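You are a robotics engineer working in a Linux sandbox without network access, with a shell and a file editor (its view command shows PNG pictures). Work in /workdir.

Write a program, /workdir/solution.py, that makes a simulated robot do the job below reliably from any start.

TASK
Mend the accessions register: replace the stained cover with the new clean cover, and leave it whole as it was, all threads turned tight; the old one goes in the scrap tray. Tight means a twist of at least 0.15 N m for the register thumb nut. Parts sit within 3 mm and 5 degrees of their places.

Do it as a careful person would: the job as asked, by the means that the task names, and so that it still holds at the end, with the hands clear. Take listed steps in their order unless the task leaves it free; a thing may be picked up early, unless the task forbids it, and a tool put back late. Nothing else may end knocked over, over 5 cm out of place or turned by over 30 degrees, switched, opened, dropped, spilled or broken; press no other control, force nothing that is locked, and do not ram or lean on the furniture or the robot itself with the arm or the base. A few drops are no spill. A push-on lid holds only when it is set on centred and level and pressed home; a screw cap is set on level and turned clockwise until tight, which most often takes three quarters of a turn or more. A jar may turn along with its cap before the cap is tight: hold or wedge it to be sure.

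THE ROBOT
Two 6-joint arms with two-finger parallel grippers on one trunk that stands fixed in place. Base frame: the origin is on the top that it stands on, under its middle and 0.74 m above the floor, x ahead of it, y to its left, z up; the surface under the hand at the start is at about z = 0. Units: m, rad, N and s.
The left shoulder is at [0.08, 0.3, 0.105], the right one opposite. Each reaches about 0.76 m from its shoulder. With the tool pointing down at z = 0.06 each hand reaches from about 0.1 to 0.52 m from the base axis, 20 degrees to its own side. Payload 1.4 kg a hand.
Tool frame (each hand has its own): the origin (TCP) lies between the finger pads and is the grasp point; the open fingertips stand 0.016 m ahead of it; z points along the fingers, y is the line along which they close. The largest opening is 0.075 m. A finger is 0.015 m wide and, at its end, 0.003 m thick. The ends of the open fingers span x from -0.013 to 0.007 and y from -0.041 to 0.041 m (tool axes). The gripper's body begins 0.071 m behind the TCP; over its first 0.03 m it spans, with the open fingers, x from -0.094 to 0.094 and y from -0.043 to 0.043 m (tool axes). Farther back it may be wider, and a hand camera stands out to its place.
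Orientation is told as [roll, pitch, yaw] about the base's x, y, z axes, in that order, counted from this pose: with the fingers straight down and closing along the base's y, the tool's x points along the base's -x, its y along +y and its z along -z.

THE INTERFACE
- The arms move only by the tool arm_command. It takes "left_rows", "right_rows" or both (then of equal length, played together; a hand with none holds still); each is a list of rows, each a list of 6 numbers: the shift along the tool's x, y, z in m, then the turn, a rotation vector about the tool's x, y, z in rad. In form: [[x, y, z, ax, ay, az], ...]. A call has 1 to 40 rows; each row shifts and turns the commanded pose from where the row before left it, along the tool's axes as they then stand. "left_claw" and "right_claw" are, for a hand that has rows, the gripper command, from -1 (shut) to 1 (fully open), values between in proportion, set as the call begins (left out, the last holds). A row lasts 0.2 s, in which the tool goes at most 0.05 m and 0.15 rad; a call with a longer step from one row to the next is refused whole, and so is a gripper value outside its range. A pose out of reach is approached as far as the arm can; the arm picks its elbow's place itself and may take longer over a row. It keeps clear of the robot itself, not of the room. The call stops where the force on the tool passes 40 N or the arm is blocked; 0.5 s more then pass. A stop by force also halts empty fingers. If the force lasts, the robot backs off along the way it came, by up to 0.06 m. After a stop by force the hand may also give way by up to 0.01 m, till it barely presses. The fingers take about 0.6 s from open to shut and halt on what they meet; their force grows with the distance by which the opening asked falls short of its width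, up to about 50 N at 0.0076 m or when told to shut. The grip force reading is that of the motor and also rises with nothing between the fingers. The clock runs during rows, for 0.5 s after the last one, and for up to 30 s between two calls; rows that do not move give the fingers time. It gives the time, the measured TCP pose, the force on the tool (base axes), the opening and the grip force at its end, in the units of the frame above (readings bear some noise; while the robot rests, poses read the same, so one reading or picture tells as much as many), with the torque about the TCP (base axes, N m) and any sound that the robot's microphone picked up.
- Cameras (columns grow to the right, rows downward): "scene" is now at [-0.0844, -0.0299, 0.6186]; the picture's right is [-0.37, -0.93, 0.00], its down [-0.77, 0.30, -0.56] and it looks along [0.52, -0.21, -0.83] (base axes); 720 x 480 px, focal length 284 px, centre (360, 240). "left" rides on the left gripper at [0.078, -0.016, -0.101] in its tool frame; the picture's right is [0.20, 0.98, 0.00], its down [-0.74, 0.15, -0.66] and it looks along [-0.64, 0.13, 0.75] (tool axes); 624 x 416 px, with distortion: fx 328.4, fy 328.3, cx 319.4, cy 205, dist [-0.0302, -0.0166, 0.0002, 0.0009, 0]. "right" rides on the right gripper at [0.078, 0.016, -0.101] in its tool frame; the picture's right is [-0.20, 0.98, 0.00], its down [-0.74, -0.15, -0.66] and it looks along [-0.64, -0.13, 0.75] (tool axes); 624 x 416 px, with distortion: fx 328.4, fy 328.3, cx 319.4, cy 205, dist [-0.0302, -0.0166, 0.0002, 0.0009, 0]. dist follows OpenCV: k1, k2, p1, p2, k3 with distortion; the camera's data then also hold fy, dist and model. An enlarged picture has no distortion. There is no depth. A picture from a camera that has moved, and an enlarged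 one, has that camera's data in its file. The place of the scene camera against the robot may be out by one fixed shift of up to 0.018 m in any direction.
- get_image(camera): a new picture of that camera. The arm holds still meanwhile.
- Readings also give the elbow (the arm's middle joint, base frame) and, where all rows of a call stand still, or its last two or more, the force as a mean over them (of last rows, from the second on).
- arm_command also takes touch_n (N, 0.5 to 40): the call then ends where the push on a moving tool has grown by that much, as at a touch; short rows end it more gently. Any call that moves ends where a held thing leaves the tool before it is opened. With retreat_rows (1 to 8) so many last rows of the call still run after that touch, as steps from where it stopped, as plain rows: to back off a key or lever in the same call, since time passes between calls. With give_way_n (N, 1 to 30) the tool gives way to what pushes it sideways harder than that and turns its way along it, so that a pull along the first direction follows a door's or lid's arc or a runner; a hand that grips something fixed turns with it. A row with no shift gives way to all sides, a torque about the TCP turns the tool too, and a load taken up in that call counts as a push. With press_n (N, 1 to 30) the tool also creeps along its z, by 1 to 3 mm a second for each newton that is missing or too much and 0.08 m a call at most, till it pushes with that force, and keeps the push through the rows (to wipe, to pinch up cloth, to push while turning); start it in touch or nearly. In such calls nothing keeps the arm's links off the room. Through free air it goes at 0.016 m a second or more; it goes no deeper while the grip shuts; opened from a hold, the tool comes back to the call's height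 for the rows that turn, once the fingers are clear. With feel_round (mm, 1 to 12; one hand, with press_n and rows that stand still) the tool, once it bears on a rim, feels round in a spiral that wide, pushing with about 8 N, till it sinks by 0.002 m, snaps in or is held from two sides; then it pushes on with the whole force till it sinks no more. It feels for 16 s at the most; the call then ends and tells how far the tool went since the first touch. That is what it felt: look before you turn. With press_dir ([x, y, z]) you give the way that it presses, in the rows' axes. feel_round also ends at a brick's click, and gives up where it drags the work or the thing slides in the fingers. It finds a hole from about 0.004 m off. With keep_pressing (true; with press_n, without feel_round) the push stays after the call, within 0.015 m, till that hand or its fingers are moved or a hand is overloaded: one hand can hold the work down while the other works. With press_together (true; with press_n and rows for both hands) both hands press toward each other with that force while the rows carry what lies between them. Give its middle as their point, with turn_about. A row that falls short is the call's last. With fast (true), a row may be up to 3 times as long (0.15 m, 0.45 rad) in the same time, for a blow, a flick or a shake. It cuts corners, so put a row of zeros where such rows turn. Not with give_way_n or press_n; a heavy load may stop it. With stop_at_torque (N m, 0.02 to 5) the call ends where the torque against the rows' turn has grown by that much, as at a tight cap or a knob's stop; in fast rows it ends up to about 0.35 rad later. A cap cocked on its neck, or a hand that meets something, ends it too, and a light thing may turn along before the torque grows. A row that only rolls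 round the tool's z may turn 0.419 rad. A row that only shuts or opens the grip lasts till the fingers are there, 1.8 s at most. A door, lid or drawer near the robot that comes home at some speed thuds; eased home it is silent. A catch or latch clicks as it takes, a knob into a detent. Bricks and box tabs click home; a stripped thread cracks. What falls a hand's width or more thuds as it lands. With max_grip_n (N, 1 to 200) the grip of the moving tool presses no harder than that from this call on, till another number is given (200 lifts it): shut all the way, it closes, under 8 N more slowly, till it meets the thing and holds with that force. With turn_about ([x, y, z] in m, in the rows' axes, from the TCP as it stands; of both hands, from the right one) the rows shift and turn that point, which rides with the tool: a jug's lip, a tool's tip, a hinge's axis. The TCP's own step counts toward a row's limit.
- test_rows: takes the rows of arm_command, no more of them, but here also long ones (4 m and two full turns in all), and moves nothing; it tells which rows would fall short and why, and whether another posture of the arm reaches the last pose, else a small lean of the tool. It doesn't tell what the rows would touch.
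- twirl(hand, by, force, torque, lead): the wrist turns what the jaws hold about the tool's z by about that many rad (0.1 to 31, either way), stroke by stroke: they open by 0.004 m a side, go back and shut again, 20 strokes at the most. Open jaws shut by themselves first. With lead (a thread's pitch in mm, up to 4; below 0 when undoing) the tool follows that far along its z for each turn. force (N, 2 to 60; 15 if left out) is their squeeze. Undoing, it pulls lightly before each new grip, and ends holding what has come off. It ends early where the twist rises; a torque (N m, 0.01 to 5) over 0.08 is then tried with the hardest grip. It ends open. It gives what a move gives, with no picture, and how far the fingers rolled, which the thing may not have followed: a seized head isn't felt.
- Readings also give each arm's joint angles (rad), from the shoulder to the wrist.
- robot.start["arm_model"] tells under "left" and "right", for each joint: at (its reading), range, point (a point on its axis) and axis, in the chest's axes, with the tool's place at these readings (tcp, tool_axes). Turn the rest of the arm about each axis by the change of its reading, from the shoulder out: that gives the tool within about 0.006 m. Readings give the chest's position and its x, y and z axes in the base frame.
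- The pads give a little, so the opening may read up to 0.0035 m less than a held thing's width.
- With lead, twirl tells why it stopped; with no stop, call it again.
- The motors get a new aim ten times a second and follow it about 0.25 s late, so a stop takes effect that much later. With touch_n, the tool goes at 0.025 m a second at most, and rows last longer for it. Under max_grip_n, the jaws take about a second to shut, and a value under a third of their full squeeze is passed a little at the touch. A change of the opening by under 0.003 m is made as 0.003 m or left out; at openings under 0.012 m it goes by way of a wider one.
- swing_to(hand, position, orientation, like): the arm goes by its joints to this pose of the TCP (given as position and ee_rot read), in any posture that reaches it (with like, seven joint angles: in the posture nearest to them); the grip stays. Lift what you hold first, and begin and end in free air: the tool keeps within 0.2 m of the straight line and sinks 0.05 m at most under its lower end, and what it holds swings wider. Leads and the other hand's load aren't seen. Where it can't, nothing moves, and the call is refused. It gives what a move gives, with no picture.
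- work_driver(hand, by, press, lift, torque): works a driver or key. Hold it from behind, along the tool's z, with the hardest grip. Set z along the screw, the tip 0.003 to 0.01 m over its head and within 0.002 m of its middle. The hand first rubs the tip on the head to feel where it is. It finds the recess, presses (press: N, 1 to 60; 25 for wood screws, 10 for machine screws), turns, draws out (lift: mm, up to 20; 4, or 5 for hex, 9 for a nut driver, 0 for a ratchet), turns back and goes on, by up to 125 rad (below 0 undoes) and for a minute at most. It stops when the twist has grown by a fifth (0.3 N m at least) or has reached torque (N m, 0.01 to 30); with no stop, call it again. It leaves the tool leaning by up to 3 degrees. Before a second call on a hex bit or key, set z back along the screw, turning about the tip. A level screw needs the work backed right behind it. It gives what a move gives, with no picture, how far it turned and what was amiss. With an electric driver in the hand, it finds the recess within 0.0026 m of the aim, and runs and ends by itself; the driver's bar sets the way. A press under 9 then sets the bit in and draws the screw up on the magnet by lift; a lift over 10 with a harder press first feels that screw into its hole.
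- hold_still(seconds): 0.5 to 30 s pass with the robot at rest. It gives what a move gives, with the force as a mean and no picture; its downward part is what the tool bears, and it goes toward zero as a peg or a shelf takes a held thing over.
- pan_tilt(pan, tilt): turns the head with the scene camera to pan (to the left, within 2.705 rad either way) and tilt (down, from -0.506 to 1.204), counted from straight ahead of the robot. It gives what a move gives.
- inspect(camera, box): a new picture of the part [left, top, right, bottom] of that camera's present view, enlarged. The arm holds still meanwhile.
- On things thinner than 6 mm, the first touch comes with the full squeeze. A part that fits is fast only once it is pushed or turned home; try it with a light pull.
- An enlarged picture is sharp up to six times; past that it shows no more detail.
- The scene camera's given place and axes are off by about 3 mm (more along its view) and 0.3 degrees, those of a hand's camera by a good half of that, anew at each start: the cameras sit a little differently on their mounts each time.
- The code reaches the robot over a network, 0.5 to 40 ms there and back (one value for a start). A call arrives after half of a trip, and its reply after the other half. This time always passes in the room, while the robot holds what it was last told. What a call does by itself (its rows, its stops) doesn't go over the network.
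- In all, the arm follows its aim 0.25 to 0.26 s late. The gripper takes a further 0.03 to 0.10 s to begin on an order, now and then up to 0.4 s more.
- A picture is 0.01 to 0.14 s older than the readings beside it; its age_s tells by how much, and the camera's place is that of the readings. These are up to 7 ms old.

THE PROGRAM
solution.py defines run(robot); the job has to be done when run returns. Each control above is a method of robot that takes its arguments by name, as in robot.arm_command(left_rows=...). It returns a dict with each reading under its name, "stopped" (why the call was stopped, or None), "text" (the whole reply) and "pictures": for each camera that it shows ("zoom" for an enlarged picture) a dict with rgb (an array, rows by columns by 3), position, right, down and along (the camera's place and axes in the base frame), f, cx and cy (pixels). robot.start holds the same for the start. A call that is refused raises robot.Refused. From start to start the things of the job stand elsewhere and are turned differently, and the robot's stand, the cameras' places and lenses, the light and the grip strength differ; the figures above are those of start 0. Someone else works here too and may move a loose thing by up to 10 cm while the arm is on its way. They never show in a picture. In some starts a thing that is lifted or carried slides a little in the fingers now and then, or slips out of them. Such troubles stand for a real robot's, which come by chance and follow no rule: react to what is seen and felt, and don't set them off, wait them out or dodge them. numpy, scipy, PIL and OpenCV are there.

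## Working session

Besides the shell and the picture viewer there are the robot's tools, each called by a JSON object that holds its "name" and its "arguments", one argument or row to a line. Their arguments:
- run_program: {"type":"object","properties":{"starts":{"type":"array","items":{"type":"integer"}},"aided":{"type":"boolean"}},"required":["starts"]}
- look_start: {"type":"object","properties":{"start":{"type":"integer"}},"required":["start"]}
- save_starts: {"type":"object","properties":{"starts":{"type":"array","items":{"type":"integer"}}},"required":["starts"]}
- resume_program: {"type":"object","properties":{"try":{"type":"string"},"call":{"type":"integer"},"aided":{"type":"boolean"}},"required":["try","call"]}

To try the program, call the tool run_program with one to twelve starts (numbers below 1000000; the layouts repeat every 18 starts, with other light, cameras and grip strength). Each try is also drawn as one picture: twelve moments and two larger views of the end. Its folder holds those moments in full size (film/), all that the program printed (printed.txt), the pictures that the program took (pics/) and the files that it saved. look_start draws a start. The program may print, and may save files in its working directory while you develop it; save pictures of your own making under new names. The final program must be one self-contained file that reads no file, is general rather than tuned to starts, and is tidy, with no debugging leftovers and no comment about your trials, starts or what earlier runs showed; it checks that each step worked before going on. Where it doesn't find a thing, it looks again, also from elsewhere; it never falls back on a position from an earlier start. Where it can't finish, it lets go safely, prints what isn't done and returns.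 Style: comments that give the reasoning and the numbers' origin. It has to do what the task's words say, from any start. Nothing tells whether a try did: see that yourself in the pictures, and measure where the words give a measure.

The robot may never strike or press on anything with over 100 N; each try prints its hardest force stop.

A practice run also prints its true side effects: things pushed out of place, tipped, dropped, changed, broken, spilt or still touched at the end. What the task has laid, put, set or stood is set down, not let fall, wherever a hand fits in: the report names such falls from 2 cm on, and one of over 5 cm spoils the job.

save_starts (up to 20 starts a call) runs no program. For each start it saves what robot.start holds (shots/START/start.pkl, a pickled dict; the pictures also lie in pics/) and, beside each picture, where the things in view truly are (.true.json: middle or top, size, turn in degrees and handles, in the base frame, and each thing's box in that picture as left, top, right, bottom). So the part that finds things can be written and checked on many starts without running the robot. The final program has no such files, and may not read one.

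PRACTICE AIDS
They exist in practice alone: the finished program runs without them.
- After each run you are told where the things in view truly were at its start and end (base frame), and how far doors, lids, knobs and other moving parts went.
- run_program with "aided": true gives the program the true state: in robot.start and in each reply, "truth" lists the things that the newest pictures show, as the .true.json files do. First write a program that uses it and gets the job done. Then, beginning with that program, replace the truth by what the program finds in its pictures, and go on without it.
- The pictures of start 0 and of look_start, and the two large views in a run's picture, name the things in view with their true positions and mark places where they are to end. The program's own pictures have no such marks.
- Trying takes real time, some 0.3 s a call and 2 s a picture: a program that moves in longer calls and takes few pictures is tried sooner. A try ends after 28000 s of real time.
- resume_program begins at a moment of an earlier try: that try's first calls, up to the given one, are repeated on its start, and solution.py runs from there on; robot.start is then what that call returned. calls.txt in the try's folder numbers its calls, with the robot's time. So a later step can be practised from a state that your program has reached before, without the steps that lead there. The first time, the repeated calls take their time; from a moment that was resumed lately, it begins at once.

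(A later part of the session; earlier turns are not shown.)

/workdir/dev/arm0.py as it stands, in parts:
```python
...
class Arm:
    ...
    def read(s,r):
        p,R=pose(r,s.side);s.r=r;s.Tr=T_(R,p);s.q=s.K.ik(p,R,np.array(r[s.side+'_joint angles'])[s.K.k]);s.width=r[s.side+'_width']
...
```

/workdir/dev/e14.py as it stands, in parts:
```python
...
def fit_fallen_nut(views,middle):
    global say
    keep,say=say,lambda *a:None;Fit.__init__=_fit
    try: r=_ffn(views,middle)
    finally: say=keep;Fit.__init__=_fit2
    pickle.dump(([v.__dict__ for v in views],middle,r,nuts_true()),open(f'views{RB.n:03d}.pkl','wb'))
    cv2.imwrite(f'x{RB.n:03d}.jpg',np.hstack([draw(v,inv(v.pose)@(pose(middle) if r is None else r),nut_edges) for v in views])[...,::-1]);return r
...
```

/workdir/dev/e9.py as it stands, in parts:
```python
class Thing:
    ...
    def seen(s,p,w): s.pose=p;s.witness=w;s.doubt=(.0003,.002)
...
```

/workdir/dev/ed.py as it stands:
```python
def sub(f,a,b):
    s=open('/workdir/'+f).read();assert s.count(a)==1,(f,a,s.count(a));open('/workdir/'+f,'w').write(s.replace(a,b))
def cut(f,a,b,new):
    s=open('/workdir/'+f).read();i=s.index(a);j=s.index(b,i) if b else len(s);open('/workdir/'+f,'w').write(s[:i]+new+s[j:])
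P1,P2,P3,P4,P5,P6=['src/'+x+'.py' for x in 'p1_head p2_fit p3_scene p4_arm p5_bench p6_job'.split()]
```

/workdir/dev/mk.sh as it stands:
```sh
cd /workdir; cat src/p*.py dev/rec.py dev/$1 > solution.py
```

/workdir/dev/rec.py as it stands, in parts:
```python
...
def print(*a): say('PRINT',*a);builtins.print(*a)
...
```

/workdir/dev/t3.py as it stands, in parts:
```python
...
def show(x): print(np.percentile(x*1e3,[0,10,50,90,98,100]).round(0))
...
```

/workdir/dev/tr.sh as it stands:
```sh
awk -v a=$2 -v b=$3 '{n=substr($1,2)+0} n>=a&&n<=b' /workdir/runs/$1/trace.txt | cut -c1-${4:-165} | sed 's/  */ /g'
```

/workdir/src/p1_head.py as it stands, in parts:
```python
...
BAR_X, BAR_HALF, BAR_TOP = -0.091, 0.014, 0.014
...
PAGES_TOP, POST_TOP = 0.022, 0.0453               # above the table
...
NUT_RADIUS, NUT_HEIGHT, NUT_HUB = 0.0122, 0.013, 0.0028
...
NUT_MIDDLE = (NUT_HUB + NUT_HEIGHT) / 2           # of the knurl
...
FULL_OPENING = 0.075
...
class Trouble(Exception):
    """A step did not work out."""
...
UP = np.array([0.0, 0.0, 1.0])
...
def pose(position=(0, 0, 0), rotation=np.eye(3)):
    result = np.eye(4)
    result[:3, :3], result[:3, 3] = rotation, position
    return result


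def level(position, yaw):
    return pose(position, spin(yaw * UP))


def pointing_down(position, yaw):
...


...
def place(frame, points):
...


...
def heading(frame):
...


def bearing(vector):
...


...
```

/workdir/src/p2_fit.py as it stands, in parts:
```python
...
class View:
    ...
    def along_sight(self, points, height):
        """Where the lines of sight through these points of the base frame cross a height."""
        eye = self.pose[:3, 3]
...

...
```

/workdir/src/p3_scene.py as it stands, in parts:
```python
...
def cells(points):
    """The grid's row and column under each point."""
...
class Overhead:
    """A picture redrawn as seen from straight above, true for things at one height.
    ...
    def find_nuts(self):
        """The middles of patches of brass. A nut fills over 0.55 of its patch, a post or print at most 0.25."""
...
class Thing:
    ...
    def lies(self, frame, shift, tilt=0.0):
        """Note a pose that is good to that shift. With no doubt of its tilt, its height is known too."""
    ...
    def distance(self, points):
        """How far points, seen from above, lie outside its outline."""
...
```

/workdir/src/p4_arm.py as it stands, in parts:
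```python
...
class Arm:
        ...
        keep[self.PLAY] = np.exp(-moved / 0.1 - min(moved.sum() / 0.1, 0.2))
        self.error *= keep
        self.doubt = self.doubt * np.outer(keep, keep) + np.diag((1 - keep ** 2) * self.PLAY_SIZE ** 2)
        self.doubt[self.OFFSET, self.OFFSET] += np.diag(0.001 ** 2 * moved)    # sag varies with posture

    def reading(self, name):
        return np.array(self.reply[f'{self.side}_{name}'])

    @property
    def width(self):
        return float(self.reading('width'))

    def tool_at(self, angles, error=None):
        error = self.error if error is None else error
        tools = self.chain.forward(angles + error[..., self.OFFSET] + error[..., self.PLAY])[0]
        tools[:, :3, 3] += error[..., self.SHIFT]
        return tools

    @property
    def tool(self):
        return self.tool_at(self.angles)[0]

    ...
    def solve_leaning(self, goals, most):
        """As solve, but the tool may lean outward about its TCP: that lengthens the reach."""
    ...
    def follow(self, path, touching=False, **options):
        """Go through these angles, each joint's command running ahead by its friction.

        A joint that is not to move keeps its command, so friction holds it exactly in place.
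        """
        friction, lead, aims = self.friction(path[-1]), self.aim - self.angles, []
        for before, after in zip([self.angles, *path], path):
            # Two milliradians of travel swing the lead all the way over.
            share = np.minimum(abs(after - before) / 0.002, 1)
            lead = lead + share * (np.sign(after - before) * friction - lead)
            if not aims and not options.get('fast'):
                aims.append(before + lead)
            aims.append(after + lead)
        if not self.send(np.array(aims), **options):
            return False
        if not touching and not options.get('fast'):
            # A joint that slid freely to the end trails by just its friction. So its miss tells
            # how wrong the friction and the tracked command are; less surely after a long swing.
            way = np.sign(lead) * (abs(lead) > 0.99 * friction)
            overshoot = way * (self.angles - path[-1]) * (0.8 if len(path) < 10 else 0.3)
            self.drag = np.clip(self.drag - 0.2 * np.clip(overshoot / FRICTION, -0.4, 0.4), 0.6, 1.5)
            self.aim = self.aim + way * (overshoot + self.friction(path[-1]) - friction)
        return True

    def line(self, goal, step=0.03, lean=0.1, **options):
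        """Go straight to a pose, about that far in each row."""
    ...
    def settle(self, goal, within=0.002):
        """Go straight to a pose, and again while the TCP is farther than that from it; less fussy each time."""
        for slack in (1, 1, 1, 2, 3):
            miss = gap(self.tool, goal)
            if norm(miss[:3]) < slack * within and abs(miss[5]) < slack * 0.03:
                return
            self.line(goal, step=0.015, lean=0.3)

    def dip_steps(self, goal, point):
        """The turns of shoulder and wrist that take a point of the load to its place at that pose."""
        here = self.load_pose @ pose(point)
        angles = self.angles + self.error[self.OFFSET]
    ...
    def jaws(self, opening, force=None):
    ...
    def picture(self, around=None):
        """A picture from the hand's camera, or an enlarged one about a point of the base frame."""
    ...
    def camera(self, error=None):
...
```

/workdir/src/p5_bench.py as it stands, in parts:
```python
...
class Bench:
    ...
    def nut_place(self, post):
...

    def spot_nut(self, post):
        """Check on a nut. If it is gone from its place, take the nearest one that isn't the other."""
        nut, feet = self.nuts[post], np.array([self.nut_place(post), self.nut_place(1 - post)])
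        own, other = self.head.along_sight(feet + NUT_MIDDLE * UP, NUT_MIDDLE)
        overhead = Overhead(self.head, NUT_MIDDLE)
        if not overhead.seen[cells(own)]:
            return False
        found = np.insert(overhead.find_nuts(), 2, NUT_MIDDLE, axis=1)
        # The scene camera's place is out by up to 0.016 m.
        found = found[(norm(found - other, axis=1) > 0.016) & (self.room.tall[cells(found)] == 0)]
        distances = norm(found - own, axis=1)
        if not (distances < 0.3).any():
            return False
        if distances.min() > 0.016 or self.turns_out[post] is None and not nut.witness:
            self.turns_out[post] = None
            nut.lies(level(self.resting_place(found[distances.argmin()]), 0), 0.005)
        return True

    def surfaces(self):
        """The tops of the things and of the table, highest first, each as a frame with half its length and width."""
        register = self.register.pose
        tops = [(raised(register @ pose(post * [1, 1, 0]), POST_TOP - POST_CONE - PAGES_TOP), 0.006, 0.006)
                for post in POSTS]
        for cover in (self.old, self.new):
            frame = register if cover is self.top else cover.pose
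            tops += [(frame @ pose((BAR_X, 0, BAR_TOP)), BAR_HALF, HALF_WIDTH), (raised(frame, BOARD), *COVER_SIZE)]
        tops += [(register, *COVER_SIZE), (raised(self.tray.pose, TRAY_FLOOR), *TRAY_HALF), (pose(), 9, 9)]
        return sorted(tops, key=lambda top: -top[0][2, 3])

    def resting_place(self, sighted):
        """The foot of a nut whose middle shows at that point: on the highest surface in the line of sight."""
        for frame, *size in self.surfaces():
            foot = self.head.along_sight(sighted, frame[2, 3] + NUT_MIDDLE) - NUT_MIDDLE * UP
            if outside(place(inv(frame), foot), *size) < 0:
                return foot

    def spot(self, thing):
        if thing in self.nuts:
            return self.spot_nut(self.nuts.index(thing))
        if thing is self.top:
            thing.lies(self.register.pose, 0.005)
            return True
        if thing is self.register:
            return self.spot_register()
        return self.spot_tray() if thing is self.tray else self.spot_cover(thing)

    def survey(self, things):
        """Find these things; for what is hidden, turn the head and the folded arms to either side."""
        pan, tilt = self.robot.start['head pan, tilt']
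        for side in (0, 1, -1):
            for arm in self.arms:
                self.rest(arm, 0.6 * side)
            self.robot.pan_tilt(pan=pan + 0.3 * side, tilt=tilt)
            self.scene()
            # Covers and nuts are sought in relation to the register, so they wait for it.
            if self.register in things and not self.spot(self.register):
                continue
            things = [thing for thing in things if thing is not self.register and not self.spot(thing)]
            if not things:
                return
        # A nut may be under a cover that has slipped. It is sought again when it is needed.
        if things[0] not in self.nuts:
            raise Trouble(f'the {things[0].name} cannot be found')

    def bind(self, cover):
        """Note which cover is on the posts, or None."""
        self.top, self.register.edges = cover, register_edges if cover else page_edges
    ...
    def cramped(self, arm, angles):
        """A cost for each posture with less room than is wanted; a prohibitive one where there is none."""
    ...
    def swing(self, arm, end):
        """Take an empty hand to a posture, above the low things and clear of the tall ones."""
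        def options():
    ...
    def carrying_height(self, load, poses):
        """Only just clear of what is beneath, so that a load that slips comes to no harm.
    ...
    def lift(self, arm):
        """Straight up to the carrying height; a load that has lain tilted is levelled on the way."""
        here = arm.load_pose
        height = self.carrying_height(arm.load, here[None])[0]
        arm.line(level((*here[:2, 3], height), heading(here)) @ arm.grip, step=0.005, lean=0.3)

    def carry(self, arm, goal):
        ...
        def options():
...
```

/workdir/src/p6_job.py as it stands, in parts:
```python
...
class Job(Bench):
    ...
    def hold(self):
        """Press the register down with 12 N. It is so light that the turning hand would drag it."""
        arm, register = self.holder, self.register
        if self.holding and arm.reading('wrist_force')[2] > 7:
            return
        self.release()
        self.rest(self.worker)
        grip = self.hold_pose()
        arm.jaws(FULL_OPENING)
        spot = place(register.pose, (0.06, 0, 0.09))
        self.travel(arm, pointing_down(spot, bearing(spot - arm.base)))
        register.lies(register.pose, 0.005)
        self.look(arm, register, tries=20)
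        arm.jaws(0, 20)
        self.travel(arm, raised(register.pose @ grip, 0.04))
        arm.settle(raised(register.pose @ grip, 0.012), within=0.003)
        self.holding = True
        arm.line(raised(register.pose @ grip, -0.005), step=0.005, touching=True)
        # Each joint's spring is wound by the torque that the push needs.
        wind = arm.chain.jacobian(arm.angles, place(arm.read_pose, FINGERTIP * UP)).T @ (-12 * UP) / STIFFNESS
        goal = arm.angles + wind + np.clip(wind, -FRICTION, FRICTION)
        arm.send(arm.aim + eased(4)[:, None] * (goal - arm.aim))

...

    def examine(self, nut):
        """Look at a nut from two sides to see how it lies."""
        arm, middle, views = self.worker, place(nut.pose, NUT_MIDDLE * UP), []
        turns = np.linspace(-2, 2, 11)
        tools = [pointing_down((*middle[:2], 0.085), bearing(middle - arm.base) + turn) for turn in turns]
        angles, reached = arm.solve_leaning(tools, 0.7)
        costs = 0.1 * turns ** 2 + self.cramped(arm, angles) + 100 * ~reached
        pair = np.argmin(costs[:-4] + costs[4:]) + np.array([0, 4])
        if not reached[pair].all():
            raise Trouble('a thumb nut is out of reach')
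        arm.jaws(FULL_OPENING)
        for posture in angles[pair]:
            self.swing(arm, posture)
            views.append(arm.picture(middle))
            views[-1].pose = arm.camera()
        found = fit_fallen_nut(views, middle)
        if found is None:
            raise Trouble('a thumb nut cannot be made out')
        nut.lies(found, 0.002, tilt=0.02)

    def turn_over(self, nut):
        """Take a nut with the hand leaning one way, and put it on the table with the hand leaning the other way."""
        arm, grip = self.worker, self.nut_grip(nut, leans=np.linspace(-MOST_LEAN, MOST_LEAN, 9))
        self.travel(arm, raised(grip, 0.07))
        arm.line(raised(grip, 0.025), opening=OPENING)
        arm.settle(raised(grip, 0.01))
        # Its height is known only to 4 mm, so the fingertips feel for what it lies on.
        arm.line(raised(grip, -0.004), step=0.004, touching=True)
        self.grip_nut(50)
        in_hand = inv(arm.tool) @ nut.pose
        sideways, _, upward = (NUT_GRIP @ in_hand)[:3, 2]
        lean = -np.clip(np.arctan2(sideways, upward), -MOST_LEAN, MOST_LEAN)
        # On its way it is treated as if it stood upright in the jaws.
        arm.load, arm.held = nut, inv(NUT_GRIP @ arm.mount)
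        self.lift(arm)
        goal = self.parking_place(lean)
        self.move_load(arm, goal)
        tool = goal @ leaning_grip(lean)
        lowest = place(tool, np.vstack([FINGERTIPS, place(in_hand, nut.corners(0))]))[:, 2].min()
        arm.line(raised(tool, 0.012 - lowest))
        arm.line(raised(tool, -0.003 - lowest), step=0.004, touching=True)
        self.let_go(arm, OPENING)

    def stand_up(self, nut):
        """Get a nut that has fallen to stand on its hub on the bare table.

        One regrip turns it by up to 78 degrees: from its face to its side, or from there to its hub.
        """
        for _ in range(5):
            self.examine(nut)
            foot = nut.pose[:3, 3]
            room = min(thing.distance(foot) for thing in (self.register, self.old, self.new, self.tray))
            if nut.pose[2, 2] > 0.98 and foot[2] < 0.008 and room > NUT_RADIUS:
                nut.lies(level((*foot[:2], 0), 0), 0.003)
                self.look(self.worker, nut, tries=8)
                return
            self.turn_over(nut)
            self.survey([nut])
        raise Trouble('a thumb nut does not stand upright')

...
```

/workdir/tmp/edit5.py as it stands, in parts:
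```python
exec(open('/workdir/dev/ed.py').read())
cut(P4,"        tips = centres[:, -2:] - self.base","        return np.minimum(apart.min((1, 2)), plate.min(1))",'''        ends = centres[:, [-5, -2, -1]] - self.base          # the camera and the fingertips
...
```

```bash
cd /workdir && cat src/p3*.py; sed -n '1,149p' src/p2*.py
```

```text
# ------------------------------------------------------------------ finding things from above

CELL = 0.004
GRID = np.dstack(np.meshgrid(np.arange(-0.24, 0.84, CELL), np.arange(-0.76, 0.76, CELL), indexing='ij'))
PATCH = np.dstack(np.meshgrid(*[np.arange(-46, 47) * CELL] * 2, indexing='ij'))      # room for the tray at any yaw


def cells(points):
    """The grid's row and column under each point."""
    index = np.rint((points[..., :2] - GRID[0, 0]) / CELL).astype(int)
    return tuple(np.moveaxis(np.clip(index, 0, np.array(GRID.shape[:2]) - 1), -1, 0))


def outside(points, half_length, half_width):
    """How far points lie outside a rectangle about the origin; negative within."""
    return np.maximum(abs(points[..., 0]) - half_length, abs(points[..., 1]) - half_width)


class Overhead:
    """A picture redrawn as seen from straight above, true for things at one height.

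    Its cells are sorted by their colour relative to the table's wood, which cancels the light
    and the camera's tint. The limits lie between the log ratios measured on the parts.
    """

    def __init__(self, view, height):
        self.view, self.height = view, height
        points = place(inv(view.pose), np.dstack([GRID, np.full(GRID.shape[:2], height)]))
        pixels = view.pixels(points)
        self.seen = view.shows(pixels) & (points[..., 2] > 0.05)
        colour = np.log(view.colours(pixels) + 4)
        # Most of what is orange in front of the robot is the table.
        orange = (np.diff(colour) < -0.15).all(-1) & (outside(GRID - (0.25, 0), 0.25, 0.5) < 0)
        wood = np.median(colour[self.seen & orange], axis=0)
        red, green, blue = np.moveaxis(colour - wood, -1, 0)
        redness, yellowness = red - green, green - blue
        grey = (redness < -0.19) & (yellowness < -0.2)
        self.wood = (abs(redness) < 0.12) & (abs(yellowness) < 0.16) & (green > -1.1)
        self.red = (redness > 0.2) & (yellowness < -0.15)
        self.stain = (abs(redness - 0.02) < 0.18) & (yellowness < -0.18) & (green > -0.5)
        self.black = (redness < -0.1) & (yellowness < -0.2) & (green < -0.4)
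        self.grey = grey & (green > -0.6) & (green < 0.3)
        self.white = grey & (green >= 0.3)
        self.brass = (yellowness - redness > 0.18) & (yellowness > -0.1)

    def votes(self, pattern):
        """A pattern is a list of a region, the cells that speak for it, and those against it. Hidden ones abstain."""
        return [(region, (self.seen * (1.0 * pro - contra)).astype(np.float32)) for region, pro, contra in pattern]

    def match(self, pattern, turn):
        """The level pose at which a pattern agrees best with the colours, and how well (1 is perfect)."""
        votes = self.votes(pattern)

        def best_at(yaw):
            points = PATCH @ spin(yaw * UP)[:2, :2]
            score = 0
            for region, vote in votes:
                weight = region(points).astype(np.float32)
                score += cv2.filter2D(vote, -1, weight / weight.sum() / len(votes), borderType=cv2.BORDER_CONSTANT)
            cell = np.unravel_index(score.argmax(), score.shape)
            return score[cell], yaw, *GRID[cell]

        coarse = max(best_at(yaw) for yaw in np.arange(0, turn, np.radians(10)))
        score, yaw, x, y = max(best_at(coarse[1] + step) for step in np.radians(np.arange(-6, 6.1, 1.5)))
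        return level((x, y, 0), yaw), score

    def match_tilted(self, pattern, guess):
        """The same near a guess, at any tilt and height: of random poses, the best tenth breeds the next lot."""
        samples = [(np.insert(PATCH[region(PATCH)][::3], 2, 0, axis=1), vote) for region, vote in self.votes(pattern)]
        random, middle, spread = np.random.default_rng(0), np.zeros(6), np.diag(np.repeat([0.015, 0.2], 3) ** 2)
        for _ in range(15):
            twists = random.multivariate_normal(middle, spread, 600)
            axes = (spin(twists[:, 3:]) @ guess[:3, :3]).swapaxes(1, 2)
            origins = (raised(guess, self.height)[:3, 3] + twists[:, :3])[:, None]
            scores = np.mean([vote[cells(self.view.along_sight(points @ axes + origins, self.height))].mean(1)
                              for points, vote in samples], axis=0)
            best = twists[np.argsort(scores)[-60:]]
            middle, spread = best.mean(0), 0.5 * (spread + np.cov(best.T))
        return nudged(raised(guess, self.height), middle), scores.max()

    def cover_pattern(self, stained, paper):
        """White round a cover counts against it with the weight given for paper: the leaflet shows covers too."""
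        def bar(points):
            return outside(points - (BAR_X, 0), BAR_HALF, HALF_WIDTH) < 0

        def red_part(points):
            return outside(points - (-0.066, 0), 0.009, HALF_WIDTH) < 0

        def telling_part(points):          # where the old cover has its stain
            return outside(points - (0.04, -0.015), 0.055, 0.05) < 0

        def board(points):
            return outside(points - (BAR_HALF, 0), HALF_LENGTH - BAR_HALF, HALF_WIDTH) < 0

        def surround(points):
            return abs(outside(points, HALF_LENGTH, HALF_WIDTH) - 0.015) < 0.008

        own, other = (self.stain, self.red) if stained else (self.red, self.stain)
        return [(bar, self.black, ~self.black & ~self.brass), (red_part, self.red, ~self.red),
                (telling_part, own, ~own + 2 * other), (board, own | other, ~own & ~other),
                (surround, self.wood | self.grey | self.white, paper * self.white + self.red)]

    def find_cover(self, stained):
        return self.match(self.cover_pattern(stained, 4), 2 * np.pi)

    def find_fallen_cover(self, stained, leaflet):
        """It may lie tilted, and partly on the white pages; by then the leaflet's place is known."""
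        self.seen &= leaflet == 0
        pattern = self.cover_pattern(stained, 0)
        found, score = self.match_tilted(pattern, self.match(pattern, 2 * np.pi)[0])
        # Colours tell its distance poorly, but its lowest corner must be on the table or little above.
        above = found[2, 3] - place(found, COVER_RIM)[:, 2].min() + 0.005
        return pose(self.view.along_sight(found[:3, 3], above), found[:3, :3]), score

    def find_pages(self):
        def page(points):
            return outside(points, HALF_LENGTH, PAGE_Y) < 0

        def surround(points):
            return abs(outside(points, HALF_LENGTH, PAGE_Y) - 0.015) < 0.012

        return self.match([(page, self.white, ~self.white), (surround, ~self.white, 3 * self.white)], np.pi)

    def find_nuts(self):
        """The middles of patches of brass. A nut fills over 0.55 of its patch, a post or print at most 0.25."""
        share = cv2.GaussianBlur((self.seen & self.brass).astype(np.float32), (0, 0), 0.5 * NUT_RADIUS / CELL)
        centres = cv2.connectedComponentsWithStats((share > 0.3).astype(np.uint8))[3][1:]
        return GRID[0, 0] + CELL * centres[:, ::-1]

    def find_tray(self):
        def rim(points):
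            return abs(outside(points, *TRAY_HALF) + 0.012) < 0.012

        def surround(points):
            return abs(outside(points, *TRAY_HALF) - 0.012) < 0.012

        metal = self.grey | self.black | self.white
        return self.match([(rim, metal, self.wood), (surround, self.wood, metal)], np.pi)


class Thing:
    """A part of the job: where it is believed to be, and how surely."""

    def __init__(self, name, edges, half_size):
        self.name, self.edges, self.half_size, self.rim = name, edges, half_size, RIM * (*half_size, 0)
        self.pose = self.doubt = None
        self.witness = None               # the arm that has measured that pose, if one has

    def lies(self, frame, shift, tilt=0.0):
        """Note a pose that is good to that shift. With no doubt of its tilt, its height is known too."""
        self.pose, self.witness = frame, None
        self.doubt = np.array([shift, shift, 0.1 * tilt, tilt, tilt, 6 * shift])

    def corners(self, margin):
        """Points whose hull holds a cover or a nut, in its own frame."""
        length, width = np.add(self.half_size, margin)
        if length == width:
            return np.vstack([ring(z * UP, width) for z in (0, NUT_HEIGHT)])
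        return np.vstack([box_corners((-length, length), (-width, width), (0, BOARD)),
                          box_corners((-length, BAR_X + BAR_HALF), (-width, width), (BAR_TOP,))])

    def distance(self, points):
        """How far points, seen from above, lie outside its outline."""
        return outside((points[..., :2] - self.pose[:2, 3]) @ self.pose[:2, :2], *self.half_size)


class Room:
    """Where the table is, and where something tall stands on it: the leaflet, by its white paper."""

    LEAN = 0.35          # the leaflet leans back by 0.5 m per m; only part of that is counted on

    def __init__(self):
        self.table = np.zeros(GRID.shape[:2], bool)
        self.tall = np.zeros(GRID.shape[:2], np.uint8)
        self.distance = np.ones(GRID.shape[:2])

    def add(self, overhead, low_things):
        low = np.any([thing.distance(GRID) < 0.01 for thing in low_things], axis=0)
        self.table |= binary_fill_holes(binary_closing(overhead.seen & overhead.wood | low, iterations=3))
        paper = binary_closing(overhead.seen & overhead.white & ~low, iterations=2)
        for outline in cv2.findContours(paper.astype(np.uint8), cv2.RETR_EXTERNAL, cv2.CHAIN_APPROX_SIMPLE)[0]:
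            if cv2.contourArea(outline) * CELL ** 2 > 0.01:
                cv2.fillConvexPoly(self.tall, cv2.convexHull(outline), 1)
        if self.tall.any():
            self.distance = CELL * (distance_transform_edt(1 - self.tall) - distance_transform_edt(self.tall))

    def clearance(self, points):
        return self.distance[cells(points)] + self.LEAN * points[..., 2]


# --------------------------------------------------------------- fitting outlines to pictures

class View:
    """A picture with its camera's model."""

    def __init__(self, picture):
        self.image = picture['rgb'].astype(np.float32)
        self.size = np.array(self.image.shape[1::-1])
        axes = np.array([picture['right'], picture['down'], picture['along']]).T
        self.pose = pose(picture['position'], Rotation.from_matrix(axes).as_matrix())
        self.focal = np.array([picture['f'], picture.get('fy', picture['f'])])
        # The given centre counts from the picture's corner, OpenCV from a pixel's middle.
        self.centre = np.array([picture['cx'], picture['cy']]) - 0.5
        self.distortion = picture.get('dist')
        self.hidden = np.zeros(self.image.shape[:2], np.uint8)

    def pixels(self, points):
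        """Where points, given in the camera's frame, appear."""
        depth = np.maximum(points[..., 2], 1e-3)
        x, y = points[..., 0] / depth, points[..., 1] / depth
        if self.distortion is not None:
            k1, k2, p1, p2, k3 = self.distortion
            r2 = np.minimum(x * x + y * y, 2.0)       # the polynomial folds back far outside
            gain = 1 + r2 * (k1 + r2 * (k2 + r2 * k3))
            x, y = (x * gain + 2 * p1 * x * y + p2 * (r2 + 2 * x * x),
                    y * gain + p1 * (r2 + 2 * y * y) + 2 * p2 * x * y)
        return np.stack([x, y], -1) * self.focal + self.centre

    def along_sight(self, points, height):
        """Where the lines of sight through these points of the base frame cross a height."""
        eye = self.pose[:3, 3]
        return eye + (points - eye) * (height - eye[2]) / (points[..., 2:] - eye[2])

    def box(self, point, width):
        """A part of the picture, that many pixels wide, about a point in the camera's frame."""
        size = np.array([width, width * 2 // 3])
        corner = np.clip(self.pixels(point) - size / 2, 0, self.size - size).astype(int)
        return np.r_[corner, corner + size].tolist()

    def hide(self, points):
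        """Mark what lies behind a convex body, given in the camera's frame, as unseen."""
        outline = np.clip(self.pixels(points), -5000, 5000).astype(np.int32)
        cv2.fillConvexPoly(self.hidden, cv2.convexHull(outline), 1)

    def hide_balls(self, centres, radii):
        """The same for balls, given in the base frame."""
        for centre, radius in zip(place(inv(self.pose), centres), radii):
            if centre[2] > radius:
                sight = Rotation.align_vectors([centre], [UP])[0].as_matrix()
                self.hide(place(pose(centre, sight), ring((0, 0, 0), radius)))

    def shows(self, pixels):
        inside = ((pixels > 3) & (pixels < self.size - 4)).all(-1)
        column, row = np.moveaxis(np.clip(pixels, 0, self.size - 1).astype(int), -1, 0)
        return inside & (self.hidden[row, column] == 0)

    def colours(self, pixels):
        pixels = pixels.astype(np.float32)
        return cv2.remap(self.image, pixels[..., 0], pixels[..., 1], cv2.INTER_LINEAR,
                         borderMode=cv2.BORDER_REPLICATE)


# Each kind of edge weighs red, green and blue so that the sum rises from inside to outside.
# Polished brass mirrors its surroundings, so on it any change of colour counts.
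STEP, THIN_LINE, ANY_CHANGE = 0, 1, 2
GOLD_LINE = (0, 1, 0, THIN_LINE)
BOARD_EDGE = (-0.3, 1, -0.7, STEP)
BAR_EDGE = (1, 0, -0.3, STEP)
PAPER_EDGE = (0, 0, -1, STEP)
POST_EDGE = (0, 0, 1, STEP)
TO_DARKER = (-0.33, -0.33, -0.33, STEP)
TO_BRIGHTER = (0.33, 0.33, 0.33, STEP)
BRASS_EDGE = (0, 0, 0, ANY_CHANGE)


def line(start, end, outward, kind, step=0.004):
    """Samples of a straight edge, each a row of point, direction, outward side and kind."""
    start, end = np.array(start, float), np.array(end, float)
    count = int(norm(end - start) / step)
    points = np.linspace(start, end, count + 2)[1:-1]
    return np.c_[points, np.tile(np.r_[(end - start) / norm(end - start), outward, kind], (count, 1))]


def circle(centre, radius, kind, count=20):
    outward = ring((0, 0, 0), 1, count)
    return np.c_[centre + radius * outward, np.cross(UP, outward), outward, np.tile(kind, (count, 1))]


def cover_edges(eye, on_register=False):
    """The edges of a cover that show from that eye, which is given in the cover's frame."""
    long, wide, inner = HALF_LENGTH, HALF_WIDTH, BAR_X + BAR_HALF
    edges = [line((x, -GOLD_Y, BOARD), (x, GOLD_Y, BOARD), (1, 0, 0), GOLD_LINE) for x in GOLD_X]
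    for side in (-1, 1):
        y, outward, facing = side * wide, (0, side, 0), side * eye[1] > wide
        edges.append(line((GOLD_X[0], side * GOLD_Y, BOARD), (GOLD_X[1], side * GOLD_Y, BOARD),
                          outward, GOLD_LINE))
        edges.append(line((-long, y, BAR_TOP), (inner, y, BAR_TOP), outward,
                          TO_DARKER if facing else BAR_EDGE, 0.003))
        # Where a side of the register faces the eye, its pages blur the board's outline.
        if not (facing and on_register):
            z = 0 if facing else BOARD
            edges.append(line((inner + 0.007, y, z), (long, y, z), outward, BOARD_EDGE))
        if not on_register:
            edges.append(circle(np.array([BAR_X, side * HOLE_Y, BAR_TOP]), HOLE_RADIUS, TO_BRIGHTER))
    if not (eye[0] > long and on_register):
        z = 0 if eye[0] > long else BOARD
        edges.append(line((long, -wide, z), (long, wide, z), (1, 0, 0), BOARD_EDGE))
    for x, foot, outward in ((-long, 0, -1), (inner, BOARD, 1)):
        facing = outward * (eye[0] - x) > 0
        edges.append(line((x, -wide, BAR_TOP), (x, wide, BAR_TOP), (outward, 0, 0),
                          TO_DARKER if facing else BAR_EDGE))
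        if facing:
            edges.append(line((x, -wide, foot), (x, wide, foot), (outward, 0, 0), BAR_EDGE))
    return np.vstack(edges)


def register_edges(eye):
    return cover_edges(eye, on_register=True)


def page_edges(eye):
    """The bare register: the outline of its top page, and those of its posts and their tips."""
    edges = [line((x, -PAGE_Y, 0), (x, PAGE_Y, 0), (outward, 0, 0), PAPER_EDGE, 0.003)
             for x, outward in zip(PAGE_X, (-1, 1))]
    for side in (-1, 1):
        y, foot = side * PAGE_Y, np.array([BAR_X, side * HOLE_Y, 0])
        tip, toward = foot + (POST_TOP - PAGES_TOP) * UP, (eye - foot) * [1, 1, 0] / norm((eye - foot)[:2])
        edges.append(line((PAGE_X[0], y, 0), (PAGE_X[1], y, 0), (0, side, 0), PAPER_EDGE, 0.003))
        edges.append(circle(tip, TIP_RADIUS, TO_DARKER))
        base = circle(foot, POST_RADIUS, POST_EDGE, 32)
        edges.append(base[base[:, 6:9] @ toward > 0.3])
        for outward in (np.cross(UP, toward), np.cross(toward, UP)):
            aside = POST_RADIUS * outward
            edges.append(line(foot + aside, tip + aside - POST_CONE * UP, outward, POST_EDGE, 0.002))
    return np.vstack(edges)


def nut_edges(eye):
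    """The face that is turned to the eye, out to the roots of the knurl; its bore; the near side of the other rim."""
    near, bore, far = (NUT_HEIGHT, NUT_HEIGHT, NUT_HUB) if eye[2] > NUT_MIDDLE else (NUT_HUB, 0, NUT_HEIGHT)
    toward, slope = eye * [1, 1, 0] / norm(eye[:2]), abs(eye[2] - NUT_MIDDLE) / norm(eye[:2])
    face, rim = circle(near * UP, NUT_FACE, BRASS_EDGE, 48), circle(far * UP, NUT_RADIUS, BRASS_EDGE, 48)
    edges = [rim[rim[:, 6:9] @ toward > 0.3]]
    # Seen edge on, face and bore shrink to one line, which any straight edge would match several times over.
    edges += [face, circle(bore * UP, BORE_RADIUS, BRASS_EDGE, 32)] if slope > 0.2 else [face[face[:, 6:9] @ toward > 0]]
    for outward in (np.cross(UP, toward), np.cross(toward, UP)) if slope < 0.8 else ():
        side = NUT_RADIUS * outward
        edges.append(line(side + NUT_HUB * UP, side + NUT_HEIGHT * UP, outward, BRASS_EDGE, 0.001))
    return np.vstack(edges)
```

```bash
cd /workdir && bash dev/tr.sh 040_start122 255 266; echo; bash dev/tr.sh 040_start9 8 14; echo; bash dev/tr.sh 040_start9 196 204; python - <<'E'
import pickle,numpy as np
for run,ns in (('040_start9',(10,201,202,221)),('040_start122',(261,262))):
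    L=pickle.load(open(f'runs/{run}/log.pkl','rb'))['log']
    for e in L:
        if e['n'] in ns:
            t=e['r']['text'];print(run,e['n'],e['name'],[l[:200] for l in t.split('\n') if not l.split(':')[0].strip().startswith(('left_','right_','chest','head','time','truth'))][:4], [ (k,np.round(v,2)) for k,v in e['r'].items() if 'joint angles' in k])
E
```

```text
[255 628] mv r 1 tcp [269.2 164.8 73.7] miss [0.5 1. 3.6] [ 0 -5 -2 -1 1 -4] w 52.200 F [1.9 6.5 3.5] Mz -0.060
[256 629] mv r 1 tcp [268.3 164.4 72.3] miss [-0.4 0.6 2.3] [ 1 -5 1 -2 1 -1] w 52.200 F [-0.2 -1.4 3.5] Mz 0.040
[256 629] > take right stained cover 0.028 50
[258 630] fit register_edges OK 84 0.810 [-0.8 -0.1 -0. ] [-0.2 0.1 -0.2]
[259 633] mv r 6 tcp [267.5 168.2 85.1] miss [-1.2 1.3 -6.7] [ -2 11 0 -5 -15 0] w 27.300 F [-1.3 -8.7 -2.7] Mz 0.070
[260 633] fit cover_edges OK 103 0.690 [-0.1 -0.6 -0.6] [-0.5 0.3 0. ]
[260 633] > carry right 
[260 633] > move_load right 
[261 636] STOP stopped in row 7 (right hand): the held thing left the tool; the commanded pose is now the measured one
[262 637] mv r 26 tcp [333.2 90. 79.9] miss [ 42. 418.8 10. ] [ 1219 519 -876 31 307 -1635] w 0.000 F [-0.4 -0.2 0.1] Mz 0.010
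[262 637] PRINT Trouble: the stained cover has slipped or was stopped on its way
[262 637] > start_afresh
[262 637] > set_down right
[263 637] fit cover_edges FAIL 13 0.080 [ 8.2 -1.1 3. ] [ 0.9 -0.1 -0.9]
[266 642] mv r 1 tcp [333.4 89.8 86.6] miss [0.1 0. 0.3] [-1 0 -1 1 -2 -3] w 51.800 F [-1.5 -4. -1.3] Mz -0.010
[266 642] > release
[266 642] > survey 

[8 17] CHECKPOINT draw_near_new_cover call 8
[8 17] ===== take_nuts_off
[8 17] > reach_nut 0
[8 17] > hold
[8 17] > release
[10 25] mv r 27 tcp [352.3 82.3 115.4] miss [12. 18.5 3.4] [ -2 34 -74 -40 -14 8] w 74.900 F [-3.6 -6.3 -3.4] Mz 0.050
[11 25] fit register_edges OK 210 0.860 [15.6 15.1 1.2] [-5. 2.4 1.9]
[13 36] mv r 18 tcp [334.5 25.1 77. ] miss [-1.3 -5.2 -2.6] [ -2 13 -15 35 12 -7] w 1.000 F [3.5 3.9 1.2] Mz 0.020
[14 38] mv r 3 tcp [332.4 26.2 51.1] miss [-3.3 -4. -0.3] [ 1 -3 2 20 7 -2] w 1.000 F [0.4 0.1 1.4] Mz -0.020

[196 430] mv r 12 tcp [338.8 155.5 84.3] miss [ 0.8 -0.5 -2.3] [ -4 -6 17 -15 -8 -1] w 27.500 F [-3.1 -8.7 -3.6] Mz -0.020
[197 430] fit cover_edges OK 115 0.760 [ 0. -0.1 0.1] [-0.1 0.2 0. ]
[197 430] > carry right 
[197 430] > move_load right 
[198 434] mv r 8 tcp [408.3 17.7 60.7] miss [ 1.6 1.4 -8.1] [ -4 11 8 -20 -9 -7] w 27.500 F [5.3 7.1 0.9] Mz 0.080
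[199 435] DROPPED stained cover 8 23
[199 435] PRINT Trouble: the stained cover has slipped or was stopped on its way
[199 435] > start_afresh
[199 435] > set_down right
[200 435] fit cover_edges OK 151 0.730 [ 1.1 -3.9 9.6] [2.8 2.7 1.1]
[201 438] mv r 7 tcp [417.8 29.7 90. ] miss [ 9.7 12.7 5.4] [ 1 9 -44 -37 4 0] w 50.600 F [ 0.8 0.9 -1.5] Mz -0.020
[201 438] > carry right 
[201 438] > move_load right 
[202 441] mv r 12 tcp [336.2 138.7 92.6] miss [-8.1 -9.9 -6.9] [ 4 11 -6 61 -13 9] w 50.600 F [2.7 6.6 1.1] Mz -0.050
[203 441] fit cover_edges FAIL 35 0.150 [-3.5 1.2 -1.1] [ 0.2 -0.2 0.9]
[204 448] STOP stopped in row 20 (right hand): the force on the tool changed by as much as was asked; the commanded pose now 
040_start9 10 arm_command ["right joints allow a turn about the tool's z of: [2.094, -2.094]"] [('left_joint angles', array([ 0.  , -0.4 ,  0.  ,  1.55,  1.45,  1.57,  0.  ])), ('right_joint angles', array([0.91, 0.89, 0.  , 0.56, 1.43, 1.56, 0.01]))]
040_start9 201 arm_command ["right joints allow a turn about the tool's z of: [0.0, -0.873]"] [('left_joint angles', array([ 0.02, -0.42,  0.  ,  1.56,  1.45,  1.59,  0.03])), ('right_joint angles', array([ 0.93,  0.92,  0.  ,  0.68,  1.44,  1.83, -1.1 ]))]
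040_start9 202 arm_command ["right joints allow a turn about the tool's z of: [0.524, 0.0]"] [('left_joint angles', array([ 0.02, -0.42,  0.  ,  1.56,  1.45,  1.59,  0.03])), ('right_joint angles', array([ 1.18,  0.8 ,  0.  ,  0.88,  1.29,  1.78, -1.92]))]
040_start9 221 arm_command ["right joints allow a turn about the tool's z of: [0.0, -0.698]"] [('left_joint angles', array([ 0.02, -0.42,  0.  ,  1.56,  1.45,  1.59,  0.03])), ('right_joint angles', array([ 0.83,  0.88,  0.  ,  0.67,  1.43,  1.53, -1.23]))]
040_start122 261 arm_command ["right joints allow a turn about the tool's z of: [0.524, -0.175]", 'stopped in row 7 (right hand): the held thing left the tool; the commanded pose is now the measured one'] [('left_joint angles', array([-0.  , -0.41,  0.  ,  1.56,  1.44,  1.57, -0.  ])), ('right_joint angles', array([ 1.18,  0.86,  0.  ,  0.87,  1.39,  1.9 , -1.72]))]
040_start122 262 hold_still [] [('left_joint angles', array([-0.  , -0.41,  0.  ,  1.56,  1.44,  1.57, -0.  ])), ('right_joint angles', array([ 1.18,  0.86,  0.  ,  0.87,  1.39,  1.9 , -1.72]))]
```

```bash
cd /workdir && cp -r src /tmp/src_040 && cat > /tmp/e.py <<'E'
exec(open('/workdir/dev/ed.py').read())
sub(P4,'''    def tool_at(self, angles, error=None):''','''    @property
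    def pressing(self):
        """In free air the upward force reads at most 5 N."""
        return self.reading('wrist_force')[2] > 7

    def tool_at(self, angles, error=None):''')
sub(P4,'''        if not touching and not options.get('fast'):
            # A joint''','''        if not (touching or self.pressing or options.get('fast')):
            # A joint''')
sub(P4,'''            self.line(goal, step=0.015, lean=0.3)

''','''            self.line(goal, step=0.015, lean=0.3)
            if self.pressing:
                return

''')
sub(P6,"if self.holding and arm.reading('wrist_force')[2] > 7:","if self.holding and arm.pressing:")
sub(P5,'''        height = self.carrying_height(arm.load, here[None])[0]
        arm.line(level((*here[:2, 3], height), heading(here)) @ arm.grip, step=0.005, lean=0.3)
''','''        goal = level((*here[:2, 3], self.carrying_height(arm.load, here[None])[0]), heading(here)) @ arm.grip
        arm.line(goal, step=0.005, lean=0.3)
        arm.settle(goal, within=0.008)
''')
cut(P5,'    def spot_nut(self, post):','    def surfaces(self):','''    def spot_nut(self, nut, view):
        """Check on a nut. If it is gone from its place, take the nearest one that isn't the other."""
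        post = self.nuts.index(nut)
        feet = np.array([self.nut_place(post), self.nut_place(1 - post)])
        own, other = view.along_sight(feet + NUT_MIDDLE * UP, NUT_MIDDLE)
        overhead = Overhead(view, NUT_MIDDLE)
        if not overhead.seen[cells(own)]:
            return False
        found = np.insert(overhead.find_nuts(), 2, NUT_MIDDLE, axis=1)
        # The scene camera's place is out by up to 0.016 m.
        found = found[(norm(found - other, axis=1) > 0.016) & (self.room.tall[cells(found)] == 0)]
        distances = norm(found - own, axis=1)
        if not (distances < 0.3).any():
            return False
        if distances.min() > 0.016 or self.turns_out[post] is None and not nut.witness:
            self.turns_out[post] = None
            nut.lies(level(self.resting_place(view, found[distances.argmin()]), 0), 0.005)
        return True

''')
sub(P5,'def resting_place(self, sighted):','def resting_place(self, view, sighted):')
sub(P5,'foot = self.head.along_sight(sighted,','foot = view.along_sight(sighted,')
sub(P5,'return self.spot_nut(self.nuts.index(thing))','return self.spot_nut(thing, self.head)')
sub(P5,'''        """Find these things; for what is hidden, turn the head and the folded arms to either side."""''','''        """Find these things; for what is hidden, turn the head and the folded arms to either side. True if all show."""''')
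sub(P5,'''            if not things:
                return
        # A nut may be under a cover that has slipped. It is sought again when it is needed.
        if things[0] not in self.nuts:
            raise Trouble(f'the {things[0].name} cannot be found')
''','''            if not things:
                return True
        # A cover that has slipped may hide a nut or the tray. They are sought again when they are needed.
        for thing in things:
            if thing not in self.nuts and (thing is not self.tray or thing.pose is None):
                raise Trouble(f'the {thing.name} cannot be found')
        return False
''')
cut(P6,'    def examine(self, nut):','    def turn_over(self, nut):','''    def postures_over(self, point, height):
        """The hand over a point at eleven yaws, each with a cost: most where the register hides the point."""
        arm, turns = self.worker, np.linspace(-2, 2, 11)
        tools = [pointing_down((*point[:2], height), bearing(point - arm.base) + turn) for turn in turns]
        angles, reached = arm.solve_leaning(tools, 0.7)
        eyes = (arm.tool_at(angles) @ arm.mount)[:, :3, 3]
        at_bar_height = point + (eyes - point) * (PAGES_TOP + BAR_TOP - point[2]) / (eyes[:, 2:] - point[2])
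        hidden = np.clip(1 - self.register.distance(at_bar_height) / NUT_RADIUS, 0, 2)
        return angles, np.where(reached, 0.1 * turns ** 2 + hidden + self.cramped(arm, angles), np.inf)

    def view_from(self, posture, around=None):
        """A picture from the open hand, placed in the base frame."""
        self.worker.jaws(FULL_OPENING)
        self.swing(self.worker, posture)
        view = self.worker.picture(around)
        view.pose = self.worker.camera()
        return view

    def find_nut(self, nut):
        """The head cannot see behind the register or the tray's rim; then the hand looks from several sides."""
        if self.survey([nut]):
            return
        angles, costs = self.postures_over(nut.pose[:3, 3], 0.14)
        for side in (0, 10, 3, 7):
            if costs[side] < 10 and self.spot_nut(nut, self.view_from(angles[side])):
                return
        raise Trouble('a thumb nut cannot be found')

    def examine(self, nut):
        """Look at a nut from two sides, a quarter turn apart, to see how it lies."""
        middle = place(nut.pose, NUT_MIDDLE * UP)
        angles, costs = self.postures_over(middle, 0.085)
        costs = costs[:-4] + costs[4:]
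        for first in [first for first in np.argsort(costs)[:3] if costs[first] < np.inf]:
            found = fit_fallen_nut([self.view_from(angles[side], middle) for side in (first, first + 4)], middle)
            if found is not None:
                nut.lies(found, 0.002, tilt=0.02)
                return
        raise Trouble('a thumb nut cannot be made out')

''')
sub(P6,'''            self.examine(nut)
            foot''','''            self.find_nut(nut)
            self.examine(nut)
            foot''')
sub(P6,"and room > NUT_RADIUS:","and room > 0.02:")
sub(P6,'''            self.turn_over(nut)
            self.survey([nut])
''','''            self.turn_over(nut)
''')
E
python /tmp/e.py && cat dev/e14.py && cat dev/att2.py
```

```text
rng=np.random.default_rng(int(abs(hash(str(0)))%1)+1)
def nuts_true():
    for e in RB.log[::-1]:
        if e['r'].get('truth'): return [(np.round(np.array(t['centre'])*1e3).astype(int).tolist(),t['tilt']) for t in e['r']['truth'] if 'nut' in t['name'] and 'centre' in t]
_ex=Job.examine
def _ex2(s,nut):
    m=place(nut.pose,NUT_MIDDLE*UP)
    try: _ex(s,nut)
    finally: say('EXAM from',(m*1e3).round(),'to',(place(nut.pose,NUT_MIDDLE*UP)*1e3).round(1),'tilt',round(np.degrees(np.arccos(nut.pose[2,2]))),'true',nuts_true())
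Job.examine=_ex2
_ffn=fit_fallen_nut
def fit_fallen_nut(views,middle):
    global say
    keep,say=say,lambda *a:None;Fit.__init__=_fit
    try: r=_ffn(views,middle)
    finally: say=keep;Fit.__init__=_fit2
    pickle.dump(([v.__dict__ for v in views],middle,r,nuts_true()),open(f'views{RB.n:03d}.pkl','wb'))
    cv2.imwrite(f'x{RB.n:03d}.jpg',np.hstack([draw(v,inv(v.pose)@(pose(middle) if r is None else r),nut_edges) for v in views])[...,::-1]);return r
FLIP=pose(NUT_MIDDLE*UP,spin((np.pi,0,0)))@pose(-NUT_MIDDLE*UP)
def first(j):
    j.attempt(j.find_things);j.attempt(j.draw_near_new_cover);post=j.posts_near_first()[0]
    def f():
        if j.turns_out[post] is not None: j.reach_nut(post);j.unscrew(post);j.park_nut()
    j.attempt(f);j.release();j.survey(j.loose_nuts())
def flips(j):
    nut=j.loose_nuts()[0]
    for k in range(2):
        j.examine(nut);nut.pose=nut.pose@FLIP;j.turn_over(nut);j.survey([nut])
def recover(j):
    nut=j.loose_nuts()[0];say('RESULT',j.attempt(lambda:j.stand_up(nut)),nuts_true())

def drop(j,k):
    rng=np.random.default_rng([k,SEED,int(abs(RB.start['right_position'][0])*1e4)])
    nut=j.loose_nuts()[0];post=j.nuts.index(nut);arm=j.worker;side=np.sign(POSTS[post,1])
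    kind=rng.choice(['bar','post','edge','end','board'])
    spot={'bar':(BAR_X+.014+rng.uniform(-.002,.008),side*rng.uniform(0.01,.06)),'post':(BAR_X+rng.normal(0,.006),side*HOLE_Y+rng.normal(0,.006)),
          'edge':(rng.uniform(-.07,0),side*(.075+rng.uniform(-.003,.006))),'end':(-.105+rng.uniform(-.006,.003),side*rng.uniform(0.01,.07)),'board':(rng.uniform(-.05,.02),rng.uniform(-.04,.04))}[kind]
    def f():
        if not nut.witness: j.stand_up(nut)
        j.pick_nut(nut);p=place(j.register.pose,(*spot,0));j.carry(arm,level(p,bearing(p-arm.base)))
    if not j.attempt(f): raise Exception('gave up')
    arm.jaws(.05);say('DROPPED',kind)
    def g():
        if not done: done.append(1);raise Trouble('dropped')
        if not nut.witness: j.stand_up(nut)
    done=[];n=RB.n;ok=j.attempt(g);say('RESULT',ok,RB.n-n,nuts_true())
    if not ok: raise Exception('gave up')
SEED=0
def go(): stages([('first',first),('flips',flips),('recover',recover)]+[(f'drop{k}',lambda j,k=k:drop(j,k)) for k in range(4)])
exec(open('/workdir/dev/lib.py').read())
import re
from multiprocessing import Pool
src=open('/workdir/src/p2_fit.py').read();src=src[src.index('def fit_fallen_nut'):].replace('return best','return best,most')
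for a,b in zip(sys.argv[2::2],sys.argv[3::2]): assert a in src,a;src=src.replace(a,b)
exec(src)
def one(f):
    V,m,r,tr=pickle.load(open(f,'rb'));views=[]
    for d in V: v=View.__new__(View);v.__dict__.update(d);views.append(v)
    tr=min(tr,key=lambda t:norm(np.array(t[0])/1e3-m));out=[];rng=np.random.default_rng(0);t=time.time()
    for k in range(3):
        b,most=fit_fallen_nut(views,m+(k>0)*rng.normal(0,1,3)*[.005,.005,.003])
        out.append('%3.0f° z%4.1f m%3.0f'%(np.degrees(np.arccos(b[2,2])),place(b,NUT_MIDDLE*UP)[2]*1e3,most))
    return f[14:-4].replace('_start','/').replace('/views','/')+f' true {tr[1]:3} z{tr[0][2]:3} | '+' | '.join(out)+' %.0fs'%((time.time()-t)/3)
with Pool(2) as p:
    for l in p.imap(one,sorted(glob.glob(f'/workdir/runs/{sys.argv[1]}/views*.pkl'))): print(l,flush=True)
```

```bash
cd /workdir && bash dev/mk.sh e15.py && python -c "import ast;ast.parse(open('solution.py').read())"
```

```text
(no output)
```

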